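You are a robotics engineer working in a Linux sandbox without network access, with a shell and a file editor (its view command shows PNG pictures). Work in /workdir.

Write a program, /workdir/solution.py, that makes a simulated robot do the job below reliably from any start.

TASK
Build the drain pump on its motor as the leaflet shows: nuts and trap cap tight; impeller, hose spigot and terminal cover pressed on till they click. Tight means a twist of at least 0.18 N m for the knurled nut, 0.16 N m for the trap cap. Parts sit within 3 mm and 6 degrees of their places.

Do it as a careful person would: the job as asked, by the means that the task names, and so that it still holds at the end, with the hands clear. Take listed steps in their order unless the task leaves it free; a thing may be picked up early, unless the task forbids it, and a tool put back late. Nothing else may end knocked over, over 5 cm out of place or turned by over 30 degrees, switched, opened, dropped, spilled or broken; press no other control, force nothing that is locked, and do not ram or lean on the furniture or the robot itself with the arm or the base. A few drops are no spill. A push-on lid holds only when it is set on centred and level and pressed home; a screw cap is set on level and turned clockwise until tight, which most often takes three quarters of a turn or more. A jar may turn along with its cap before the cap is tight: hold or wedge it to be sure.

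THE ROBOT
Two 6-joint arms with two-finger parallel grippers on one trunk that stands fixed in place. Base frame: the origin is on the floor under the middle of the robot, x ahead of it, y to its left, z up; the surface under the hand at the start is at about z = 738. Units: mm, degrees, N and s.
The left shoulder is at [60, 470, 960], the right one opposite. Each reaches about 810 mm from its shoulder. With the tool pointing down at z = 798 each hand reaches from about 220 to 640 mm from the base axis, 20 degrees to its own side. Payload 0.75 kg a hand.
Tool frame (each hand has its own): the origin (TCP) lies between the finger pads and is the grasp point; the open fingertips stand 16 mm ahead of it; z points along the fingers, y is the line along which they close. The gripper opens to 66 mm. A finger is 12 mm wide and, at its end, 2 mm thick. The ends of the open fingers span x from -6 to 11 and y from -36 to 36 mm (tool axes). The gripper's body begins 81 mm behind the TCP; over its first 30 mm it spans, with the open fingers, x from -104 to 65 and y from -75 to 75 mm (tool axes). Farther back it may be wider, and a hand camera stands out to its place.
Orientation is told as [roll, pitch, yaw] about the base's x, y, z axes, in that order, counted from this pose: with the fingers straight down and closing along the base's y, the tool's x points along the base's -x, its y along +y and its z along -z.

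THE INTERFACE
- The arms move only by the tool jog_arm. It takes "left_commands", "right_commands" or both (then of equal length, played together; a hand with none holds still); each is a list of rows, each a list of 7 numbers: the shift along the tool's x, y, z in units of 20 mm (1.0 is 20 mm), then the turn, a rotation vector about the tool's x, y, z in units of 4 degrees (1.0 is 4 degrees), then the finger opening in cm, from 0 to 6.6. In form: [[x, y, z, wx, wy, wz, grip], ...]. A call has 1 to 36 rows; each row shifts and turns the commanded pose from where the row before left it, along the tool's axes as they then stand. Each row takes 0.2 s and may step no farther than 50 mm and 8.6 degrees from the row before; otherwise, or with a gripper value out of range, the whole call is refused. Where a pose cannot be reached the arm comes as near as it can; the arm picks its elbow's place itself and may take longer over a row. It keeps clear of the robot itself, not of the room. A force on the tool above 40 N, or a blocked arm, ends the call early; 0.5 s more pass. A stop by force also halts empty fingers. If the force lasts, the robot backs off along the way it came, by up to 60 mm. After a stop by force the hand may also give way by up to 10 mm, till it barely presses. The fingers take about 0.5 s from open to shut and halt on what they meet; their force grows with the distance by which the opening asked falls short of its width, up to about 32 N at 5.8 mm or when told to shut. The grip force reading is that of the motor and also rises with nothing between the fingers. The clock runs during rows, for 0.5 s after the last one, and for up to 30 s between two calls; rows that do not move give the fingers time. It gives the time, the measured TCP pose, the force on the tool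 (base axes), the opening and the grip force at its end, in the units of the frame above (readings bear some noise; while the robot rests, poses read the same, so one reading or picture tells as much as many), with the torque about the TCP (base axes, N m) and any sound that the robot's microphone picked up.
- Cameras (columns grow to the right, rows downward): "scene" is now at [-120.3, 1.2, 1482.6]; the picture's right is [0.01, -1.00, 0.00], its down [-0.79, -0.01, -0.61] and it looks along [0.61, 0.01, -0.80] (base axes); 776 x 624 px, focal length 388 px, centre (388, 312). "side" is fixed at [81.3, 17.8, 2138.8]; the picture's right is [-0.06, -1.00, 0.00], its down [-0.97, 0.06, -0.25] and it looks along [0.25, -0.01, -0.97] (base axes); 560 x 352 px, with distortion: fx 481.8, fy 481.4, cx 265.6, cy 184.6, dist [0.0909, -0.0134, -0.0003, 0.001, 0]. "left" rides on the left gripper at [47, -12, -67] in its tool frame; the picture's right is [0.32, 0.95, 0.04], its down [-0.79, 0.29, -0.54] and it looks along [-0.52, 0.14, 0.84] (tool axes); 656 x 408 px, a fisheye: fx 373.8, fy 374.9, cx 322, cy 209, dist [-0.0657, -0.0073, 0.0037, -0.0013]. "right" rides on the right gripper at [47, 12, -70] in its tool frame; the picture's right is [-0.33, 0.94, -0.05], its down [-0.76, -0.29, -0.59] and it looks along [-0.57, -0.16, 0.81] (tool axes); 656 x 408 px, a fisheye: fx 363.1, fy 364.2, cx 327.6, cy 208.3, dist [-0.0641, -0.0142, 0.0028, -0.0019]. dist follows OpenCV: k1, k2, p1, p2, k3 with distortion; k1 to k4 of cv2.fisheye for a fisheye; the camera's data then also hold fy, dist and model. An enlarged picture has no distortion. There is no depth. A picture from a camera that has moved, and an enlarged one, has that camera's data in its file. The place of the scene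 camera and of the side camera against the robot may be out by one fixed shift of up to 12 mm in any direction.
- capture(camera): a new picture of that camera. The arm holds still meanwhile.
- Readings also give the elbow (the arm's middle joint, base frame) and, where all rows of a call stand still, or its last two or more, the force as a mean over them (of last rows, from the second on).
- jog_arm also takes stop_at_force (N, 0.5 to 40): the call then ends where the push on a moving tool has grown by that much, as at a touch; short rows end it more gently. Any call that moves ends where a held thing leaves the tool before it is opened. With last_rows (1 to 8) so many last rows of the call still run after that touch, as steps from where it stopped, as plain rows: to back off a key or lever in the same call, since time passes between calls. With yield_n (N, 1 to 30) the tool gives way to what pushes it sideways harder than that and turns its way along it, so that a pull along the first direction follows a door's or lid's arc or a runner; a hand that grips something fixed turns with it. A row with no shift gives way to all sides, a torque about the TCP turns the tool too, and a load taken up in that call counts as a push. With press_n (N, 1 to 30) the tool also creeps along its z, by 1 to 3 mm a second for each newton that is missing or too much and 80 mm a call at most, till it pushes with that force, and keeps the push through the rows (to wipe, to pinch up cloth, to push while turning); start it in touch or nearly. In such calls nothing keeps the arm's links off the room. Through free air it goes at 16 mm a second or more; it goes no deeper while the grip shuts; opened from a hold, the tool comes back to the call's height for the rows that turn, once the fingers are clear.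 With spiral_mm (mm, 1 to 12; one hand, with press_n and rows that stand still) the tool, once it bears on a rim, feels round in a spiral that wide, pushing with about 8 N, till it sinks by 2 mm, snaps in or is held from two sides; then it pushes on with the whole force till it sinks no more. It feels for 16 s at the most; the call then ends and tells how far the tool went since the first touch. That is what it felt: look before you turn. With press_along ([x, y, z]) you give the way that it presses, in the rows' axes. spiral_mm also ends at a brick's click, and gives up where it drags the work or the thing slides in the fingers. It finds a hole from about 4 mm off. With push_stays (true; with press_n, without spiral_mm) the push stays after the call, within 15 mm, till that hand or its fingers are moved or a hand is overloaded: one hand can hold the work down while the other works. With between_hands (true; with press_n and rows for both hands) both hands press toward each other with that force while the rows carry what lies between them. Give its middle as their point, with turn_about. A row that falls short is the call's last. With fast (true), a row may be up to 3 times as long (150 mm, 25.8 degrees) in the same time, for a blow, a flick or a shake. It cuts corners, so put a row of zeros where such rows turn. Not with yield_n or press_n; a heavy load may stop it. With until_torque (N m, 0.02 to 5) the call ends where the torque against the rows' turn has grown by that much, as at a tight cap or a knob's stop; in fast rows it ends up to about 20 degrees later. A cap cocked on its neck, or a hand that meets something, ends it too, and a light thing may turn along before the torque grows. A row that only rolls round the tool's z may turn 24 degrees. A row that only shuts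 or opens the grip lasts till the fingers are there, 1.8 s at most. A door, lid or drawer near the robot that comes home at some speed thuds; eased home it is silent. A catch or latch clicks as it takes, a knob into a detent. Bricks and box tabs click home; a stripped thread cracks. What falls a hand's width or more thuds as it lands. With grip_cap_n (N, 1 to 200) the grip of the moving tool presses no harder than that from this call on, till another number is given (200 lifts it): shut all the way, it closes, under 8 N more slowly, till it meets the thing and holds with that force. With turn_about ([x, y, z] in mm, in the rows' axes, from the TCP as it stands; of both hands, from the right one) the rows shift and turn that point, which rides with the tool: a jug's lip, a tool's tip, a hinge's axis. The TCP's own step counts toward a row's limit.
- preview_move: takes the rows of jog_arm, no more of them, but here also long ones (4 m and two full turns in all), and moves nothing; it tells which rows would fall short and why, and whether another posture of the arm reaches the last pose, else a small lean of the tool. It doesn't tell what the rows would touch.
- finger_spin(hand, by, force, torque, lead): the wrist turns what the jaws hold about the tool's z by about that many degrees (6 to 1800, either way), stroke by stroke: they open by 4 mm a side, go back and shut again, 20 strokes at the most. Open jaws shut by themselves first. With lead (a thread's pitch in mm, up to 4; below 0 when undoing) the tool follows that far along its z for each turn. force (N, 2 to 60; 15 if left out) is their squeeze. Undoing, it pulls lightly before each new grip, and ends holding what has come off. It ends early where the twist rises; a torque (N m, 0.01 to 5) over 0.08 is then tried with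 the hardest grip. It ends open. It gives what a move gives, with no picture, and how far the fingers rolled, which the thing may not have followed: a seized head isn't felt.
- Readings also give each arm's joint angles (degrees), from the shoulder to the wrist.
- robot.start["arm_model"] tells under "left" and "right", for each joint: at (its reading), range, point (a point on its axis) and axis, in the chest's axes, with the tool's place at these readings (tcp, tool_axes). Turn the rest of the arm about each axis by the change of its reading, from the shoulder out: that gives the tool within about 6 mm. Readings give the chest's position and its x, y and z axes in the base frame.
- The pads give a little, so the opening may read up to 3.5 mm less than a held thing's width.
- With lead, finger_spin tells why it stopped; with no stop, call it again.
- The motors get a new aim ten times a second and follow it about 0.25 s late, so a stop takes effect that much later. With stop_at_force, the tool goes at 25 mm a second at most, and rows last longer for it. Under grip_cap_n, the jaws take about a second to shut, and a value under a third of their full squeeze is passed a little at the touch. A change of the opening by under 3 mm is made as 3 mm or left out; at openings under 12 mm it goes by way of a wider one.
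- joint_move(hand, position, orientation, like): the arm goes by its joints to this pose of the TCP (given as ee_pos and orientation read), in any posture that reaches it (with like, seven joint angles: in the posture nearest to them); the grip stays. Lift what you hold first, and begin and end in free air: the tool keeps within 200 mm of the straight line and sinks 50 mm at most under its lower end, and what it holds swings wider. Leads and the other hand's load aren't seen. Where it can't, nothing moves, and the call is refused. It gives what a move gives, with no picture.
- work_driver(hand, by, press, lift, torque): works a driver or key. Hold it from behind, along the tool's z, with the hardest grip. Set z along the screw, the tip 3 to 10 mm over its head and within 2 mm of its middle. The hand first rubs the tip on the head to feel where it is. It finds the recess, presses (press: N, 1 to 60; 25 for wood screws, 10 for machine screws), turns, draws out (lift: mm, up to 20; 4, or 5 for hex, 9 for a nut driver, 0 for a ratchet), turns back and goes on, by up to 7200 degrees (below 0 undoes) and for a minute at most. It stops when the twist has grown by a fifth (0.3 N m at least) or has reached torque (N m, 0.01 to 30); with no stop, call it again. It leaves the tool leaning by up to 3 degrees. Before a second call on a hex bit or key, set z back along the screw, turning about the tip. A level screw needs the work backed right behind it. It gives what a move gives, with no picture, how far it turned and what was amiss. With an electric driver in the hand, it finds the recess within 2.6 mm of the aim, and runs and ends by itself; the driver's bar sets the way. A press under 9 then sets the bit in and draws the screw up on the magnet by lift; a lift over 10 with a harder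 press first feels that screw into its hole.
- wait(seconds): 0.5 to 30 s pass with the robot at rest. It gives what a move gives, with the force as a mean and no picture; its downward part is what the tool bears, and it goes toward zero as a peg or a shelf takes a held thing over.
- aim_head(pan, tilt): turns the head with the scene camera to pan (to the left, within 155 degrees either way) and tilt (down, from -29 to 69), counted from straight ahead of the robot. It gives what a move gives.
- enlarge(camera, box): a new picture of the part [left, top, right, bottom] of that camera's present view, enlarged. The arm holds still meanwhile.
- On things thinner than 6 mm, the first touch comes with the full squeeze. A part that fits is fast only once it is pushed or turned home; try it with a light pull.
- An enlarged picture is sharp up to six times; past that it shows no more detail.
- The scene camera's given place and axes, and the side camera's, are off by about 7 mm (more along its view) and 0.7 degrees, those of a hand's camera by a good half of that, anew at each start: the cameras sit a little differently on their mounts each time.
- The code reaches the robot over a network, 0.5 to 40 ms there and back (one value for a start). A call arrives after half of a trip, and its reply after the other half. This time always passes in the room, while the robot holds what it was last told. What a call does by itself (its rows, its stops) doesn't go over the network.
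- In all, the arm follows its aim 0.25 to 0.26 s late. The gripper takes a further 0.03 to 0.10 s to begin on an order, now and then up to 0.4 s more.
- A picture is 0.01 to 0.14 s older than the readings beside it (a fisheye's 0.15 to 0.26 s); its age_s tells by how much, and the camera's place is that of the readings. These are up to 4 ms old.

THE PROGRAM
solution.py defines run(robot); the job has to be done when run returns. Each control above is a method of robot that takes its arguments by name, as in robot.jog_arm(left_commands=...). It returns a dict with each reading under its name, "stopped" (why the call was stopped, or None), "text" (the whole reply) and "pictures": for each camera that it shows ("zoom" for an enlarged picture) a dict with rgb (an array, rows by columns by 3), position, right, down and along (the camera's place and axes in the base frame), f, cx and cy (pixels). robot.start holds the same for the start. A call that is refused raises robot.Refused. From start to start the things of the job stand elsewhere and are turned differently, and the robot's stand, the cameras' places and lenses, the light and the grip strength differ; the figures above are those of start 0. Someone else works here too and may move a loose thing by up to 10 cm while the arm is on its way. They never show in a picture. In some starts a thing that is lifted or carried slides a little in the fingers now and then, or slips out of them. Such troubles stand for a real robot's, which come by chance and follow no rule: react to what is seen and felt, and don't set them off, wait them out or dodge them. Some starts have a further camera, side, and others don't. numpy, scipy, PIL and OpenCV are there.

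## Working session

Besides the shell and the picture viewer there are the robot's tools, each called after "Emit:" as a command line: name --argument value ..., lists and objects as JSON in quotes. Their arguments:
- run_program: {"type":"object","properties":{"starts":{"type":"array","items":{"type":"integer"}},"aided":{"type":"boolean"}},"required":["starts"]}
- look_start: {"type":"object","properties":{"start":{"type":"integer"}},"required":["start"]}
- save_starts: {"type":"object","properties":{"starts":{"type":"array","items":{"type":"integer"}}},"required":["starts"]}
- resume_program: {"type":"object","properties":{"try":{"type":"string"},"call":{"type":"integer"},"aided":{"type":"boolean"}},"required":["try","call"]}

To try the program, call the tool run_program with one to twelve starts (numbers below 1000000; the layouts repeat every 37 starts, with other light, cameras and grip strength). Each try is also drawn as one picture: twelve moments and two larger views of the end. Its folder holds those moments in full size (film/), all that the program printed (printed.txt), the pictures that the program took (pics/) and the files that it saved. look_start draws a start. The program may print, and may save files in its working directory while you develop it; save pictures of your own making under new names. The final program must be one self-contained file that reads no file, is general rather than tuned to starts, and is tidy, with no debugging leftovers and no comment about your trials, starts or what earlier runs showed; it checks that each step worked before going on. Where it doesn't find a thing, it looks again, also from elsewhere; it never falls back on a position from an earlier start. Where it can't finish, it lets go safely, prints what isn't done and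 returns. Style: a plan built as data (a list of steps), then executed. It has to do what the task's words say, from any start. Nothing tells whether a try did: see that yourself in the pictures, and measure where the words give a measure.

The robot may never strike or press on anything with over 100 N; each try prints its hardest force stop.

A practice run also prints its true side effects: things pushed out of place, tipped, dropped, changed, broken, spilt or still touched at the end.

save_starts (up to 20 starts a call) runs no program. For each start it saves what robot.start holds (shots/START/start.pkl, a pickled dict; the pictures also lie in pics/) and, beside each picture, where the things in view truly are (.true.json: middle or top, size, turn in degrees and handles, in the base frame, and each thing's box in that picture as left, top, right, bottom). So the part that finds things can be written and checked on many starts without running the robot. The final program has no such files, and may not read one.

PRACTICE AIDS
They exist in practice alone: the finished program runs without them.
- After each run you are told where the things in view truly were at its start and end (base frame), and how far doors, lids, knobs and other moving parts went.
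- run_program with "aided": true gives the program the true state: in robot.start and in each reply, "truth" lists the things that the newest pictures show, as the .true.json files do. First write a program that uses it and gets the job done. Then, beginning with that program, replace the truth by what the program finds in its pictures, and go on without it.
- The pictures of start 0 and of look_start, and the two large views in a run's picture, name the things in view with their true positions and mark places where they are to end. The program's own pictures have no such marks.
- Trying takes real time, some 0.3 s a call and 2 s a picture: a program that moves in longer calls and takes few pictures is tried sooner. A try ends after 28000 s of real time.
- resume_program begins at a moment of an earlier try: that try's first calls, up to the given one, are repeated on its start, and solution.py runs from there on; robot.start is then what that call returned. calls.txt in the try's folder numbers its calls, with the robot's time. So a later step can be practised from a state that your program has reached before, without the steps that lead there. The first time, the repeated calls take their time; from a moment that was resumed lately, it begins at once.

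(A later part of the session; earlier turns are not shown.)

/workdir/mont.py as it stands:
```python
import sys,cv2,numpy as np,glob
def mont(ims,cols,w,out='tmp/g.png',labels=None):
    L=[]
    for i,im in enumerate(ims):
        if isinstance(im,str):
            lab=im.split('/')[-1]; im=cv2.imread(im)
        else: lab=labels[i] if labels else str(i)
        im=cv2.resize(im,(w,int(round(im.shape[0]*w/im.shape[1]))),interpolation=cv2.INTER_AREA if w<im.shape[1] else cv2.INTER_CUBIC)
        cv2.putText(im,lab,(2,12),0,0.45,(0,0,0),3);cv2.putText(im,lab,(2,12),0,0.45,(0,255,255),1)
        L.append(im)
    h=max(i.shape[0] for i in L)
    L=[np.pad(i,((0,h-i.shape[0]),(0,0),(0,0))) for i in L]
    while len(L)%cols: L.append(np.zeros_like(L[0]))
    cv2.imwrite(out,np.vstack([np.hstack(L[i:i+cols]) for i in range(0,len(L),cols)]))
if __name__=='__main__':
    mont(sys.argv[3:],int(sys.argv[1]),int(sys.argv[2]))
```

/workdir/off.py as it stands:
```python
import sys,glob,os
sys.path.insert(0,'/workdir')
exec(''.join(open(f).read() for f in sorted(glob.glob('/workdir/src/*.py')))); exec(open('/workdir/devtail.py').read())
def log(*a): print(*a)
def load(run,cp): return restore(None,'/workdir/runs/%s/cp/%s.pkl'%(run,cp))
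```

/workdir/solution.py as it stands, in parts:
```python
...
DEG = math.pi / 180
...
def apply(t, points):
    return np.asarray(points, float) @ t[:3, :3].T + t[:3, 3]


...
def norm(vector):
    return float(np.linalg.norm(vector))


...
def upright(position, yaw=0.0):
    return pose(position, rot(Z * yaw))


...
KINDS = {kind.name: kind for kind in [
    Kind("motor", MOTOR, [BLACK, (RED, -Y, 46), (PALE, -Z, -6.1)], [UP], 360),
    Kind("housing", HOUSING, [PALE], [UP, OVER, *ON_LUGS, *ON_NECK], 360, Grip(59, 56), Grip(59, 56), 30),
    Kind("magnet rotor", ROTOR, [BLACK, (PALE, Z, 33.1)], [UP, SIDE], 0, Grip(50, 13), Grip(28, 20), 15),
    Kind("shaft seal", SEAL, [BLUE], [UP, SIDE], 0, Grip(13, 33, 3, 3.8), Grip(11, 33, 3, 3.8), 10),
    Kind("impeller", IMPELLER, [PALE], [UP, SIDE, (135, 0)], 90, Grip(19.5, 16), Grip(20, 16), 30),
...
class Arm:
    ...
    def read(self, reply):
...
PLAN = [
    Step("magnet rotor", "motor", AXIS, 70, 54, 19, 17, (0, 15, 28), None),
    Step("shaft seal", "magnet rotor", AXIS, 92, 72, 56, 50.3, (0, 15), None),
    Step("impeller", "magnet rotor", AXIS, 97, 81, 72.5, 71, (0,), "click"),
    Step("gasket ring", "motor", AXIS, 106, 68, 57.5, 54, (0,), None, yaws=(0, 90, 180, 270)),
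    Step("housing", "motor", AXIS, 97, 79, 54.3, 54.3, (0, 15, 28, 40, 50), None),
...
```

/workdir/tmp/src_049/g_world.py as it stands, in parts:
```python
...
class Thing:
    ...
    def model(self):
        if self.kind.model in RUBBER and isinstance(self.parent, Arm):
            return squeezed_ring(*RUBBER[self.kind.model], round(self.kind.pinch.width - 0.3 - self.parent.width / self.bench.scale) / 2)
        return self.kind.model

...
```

```bash
cd /workdir && cmp solution.py tmp/final_113.py && cat > chk.py <<'EOF'
exec(open('/workdir/off.py').read())
# motor x,y,z,yaw | rotor seal ring valve strainer impeller nut nut nut spigot cap cover (true middles at the end)
D={132:"430 -158 790 166 427 -170 780 429 -170 790 428 -169 790 366 -185 839 427 -170 856 427 -170 814 386 -124 844 484 -148 844 413 -230 844 365 -185 852 427 -170 867 444 -98 788",
133:"382 129 804 -69 393 133 795 393 132 804 394 132 805 439 94 850 394 134 867 393 133 827 345 166 855 448 153 855 379 76 855 439 94 863 394 134 877 327 108 803",
134:"402 129 804 18 399 141 794 399 142 804 399 140 804 440 185 851 399 140 868 399 141 827 455 123 856 380 197 856 363 93 856 441 185 864 398 140 878 420 73 802",
135:"372 -122 792 -72 383 -118 783 383 -120 792 383 -118 793 427 -159 838 385 -119 854 383 -118 815 366 -173 842 438 -100 842 337 -84 842 427 -160 850 384 -119 864 317 -140 791",
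136:"407 144 785 -117 417 138 776 416 139 785 418 138 786 419 80 830 418 138 846 417 138 807 367 112 835 468 113 835 409 194 835 419 80 842 418 138 856 357 169 784",
137:"405 141 800 -86 417 142 791 415 141 800 417 143 800 449 93 845 418 143 861 417 142 822 381 186 850 474 146 850 387 93 850 449 93 857 417 143 871 348 137 798",
148:"398 -142 796 80 385 -140 787 386 -141 796 386 -140 797 366 -81 844 387 -140 862 385 -140 820 326 -129 849 412 -195 850 428 -96 850 366 -80 858 386 -140 873 458 -152 795",
149:"347 -77 798 109 335 -81 789 335 -80 798 335 -81 799 292 -42 844 336 -83 860 335 -81 821 351 -26 849 281 -100 849 382 -114 849 292 -42 856 336 -82 870 400 -58 797",
150:"342 -76 806 95 329 -77 795 327 -76 806 327 -78 806 290 -21 857 327 -76 875 329 -77 831 360 -20 862 370 -126 862 264 -83 862 290 -21 871 327 -76 887 406 -69 804",
167:"380 -124 784 39 373 -115 775 374 -115 784 373 -115 785 394 -62 829 373 -116 845 373 -115 806 357 -169 833 429 -111 833 338 -72 833 395 -62 841 372 -116 854 415 -167 783"}
if os.path.exists('chk_more.py'): exec(open('chk_more.py').read())
N=['magnet rotor','shaft seal','gasket ring','check valve','coin strainer','impeller']+['knurled nut']*3+['hose spigot','trap cap','terminal cover']
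for k,v in D.items():
    a=np.array(v.split(),float); M=upright(a[:3],a[3]*DEG); P=a[4:].reshape(-1,3)
    def errs(s): return np.array([min((p-apply(M,s*np.array([st.site[0],st.site[1]+12.5,st.seat+KINDS[n].model.height/2-57.5])) for st in PLAN if st.part==n),key=norm) for n,p in zip(N,P)])
    s=min(np.arange(.88,1.12,.002),key=lambda s:(errs(s)**2).sum()); e=errs(s); i=np.linalg.norm(e,axis=1).argmax()
    print(k,'scale %.2f worst %.1f mm (%s), worst height %.1f'%(s,norm(e[i]),N[i],np.abs(e[:,2]).max()))
EOF
python chk.py; ls runs/113_start137/film | tail -4; python mont.py 3 400 $(for s in 113_start137 113_start167 112_start136; do ls -v runs/$s/pics/*zoom.png | tail -1; done)
```

```text
132 scale 1.02 worst 2.1 mm (shaft seal), worst height 1.4
133 scale 0.97 worst 1.6 mm (gasket ring), worst height 0.8
134 scale 0.99 worst 1.9 mm (magnet rotor), worst height 1.7
135 scale 0.96 worst 1.8 mm (shaft seal), worst height 1.0
136 scale 0.94 worst 1.6 mm (shaft seal), worst height 1.1
137 scale 0.95 worst 2.0 mm (shaft seal), worst height 1.2
148 scale 1.01 worst 1.5 mm (coin strainer), worst height 0.9
149 scale 0.96 worst 2.1 mm (coin strainer), worst height 1.0
150 scale 1.08 worst 2.2 mm (hose spigot), worst height 1.9
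167 scale 0.93 worst 1.3 mm (shaft seal), worst height 1.2
08_1034s.png
09_1276s.png
10_1664s.png
11_1974s.png
```

View /workdir/tmp/g.png

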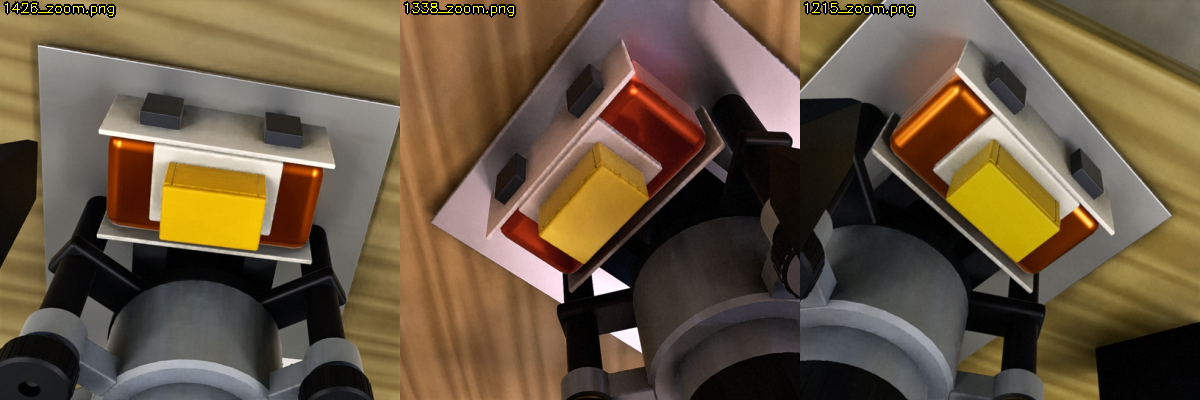

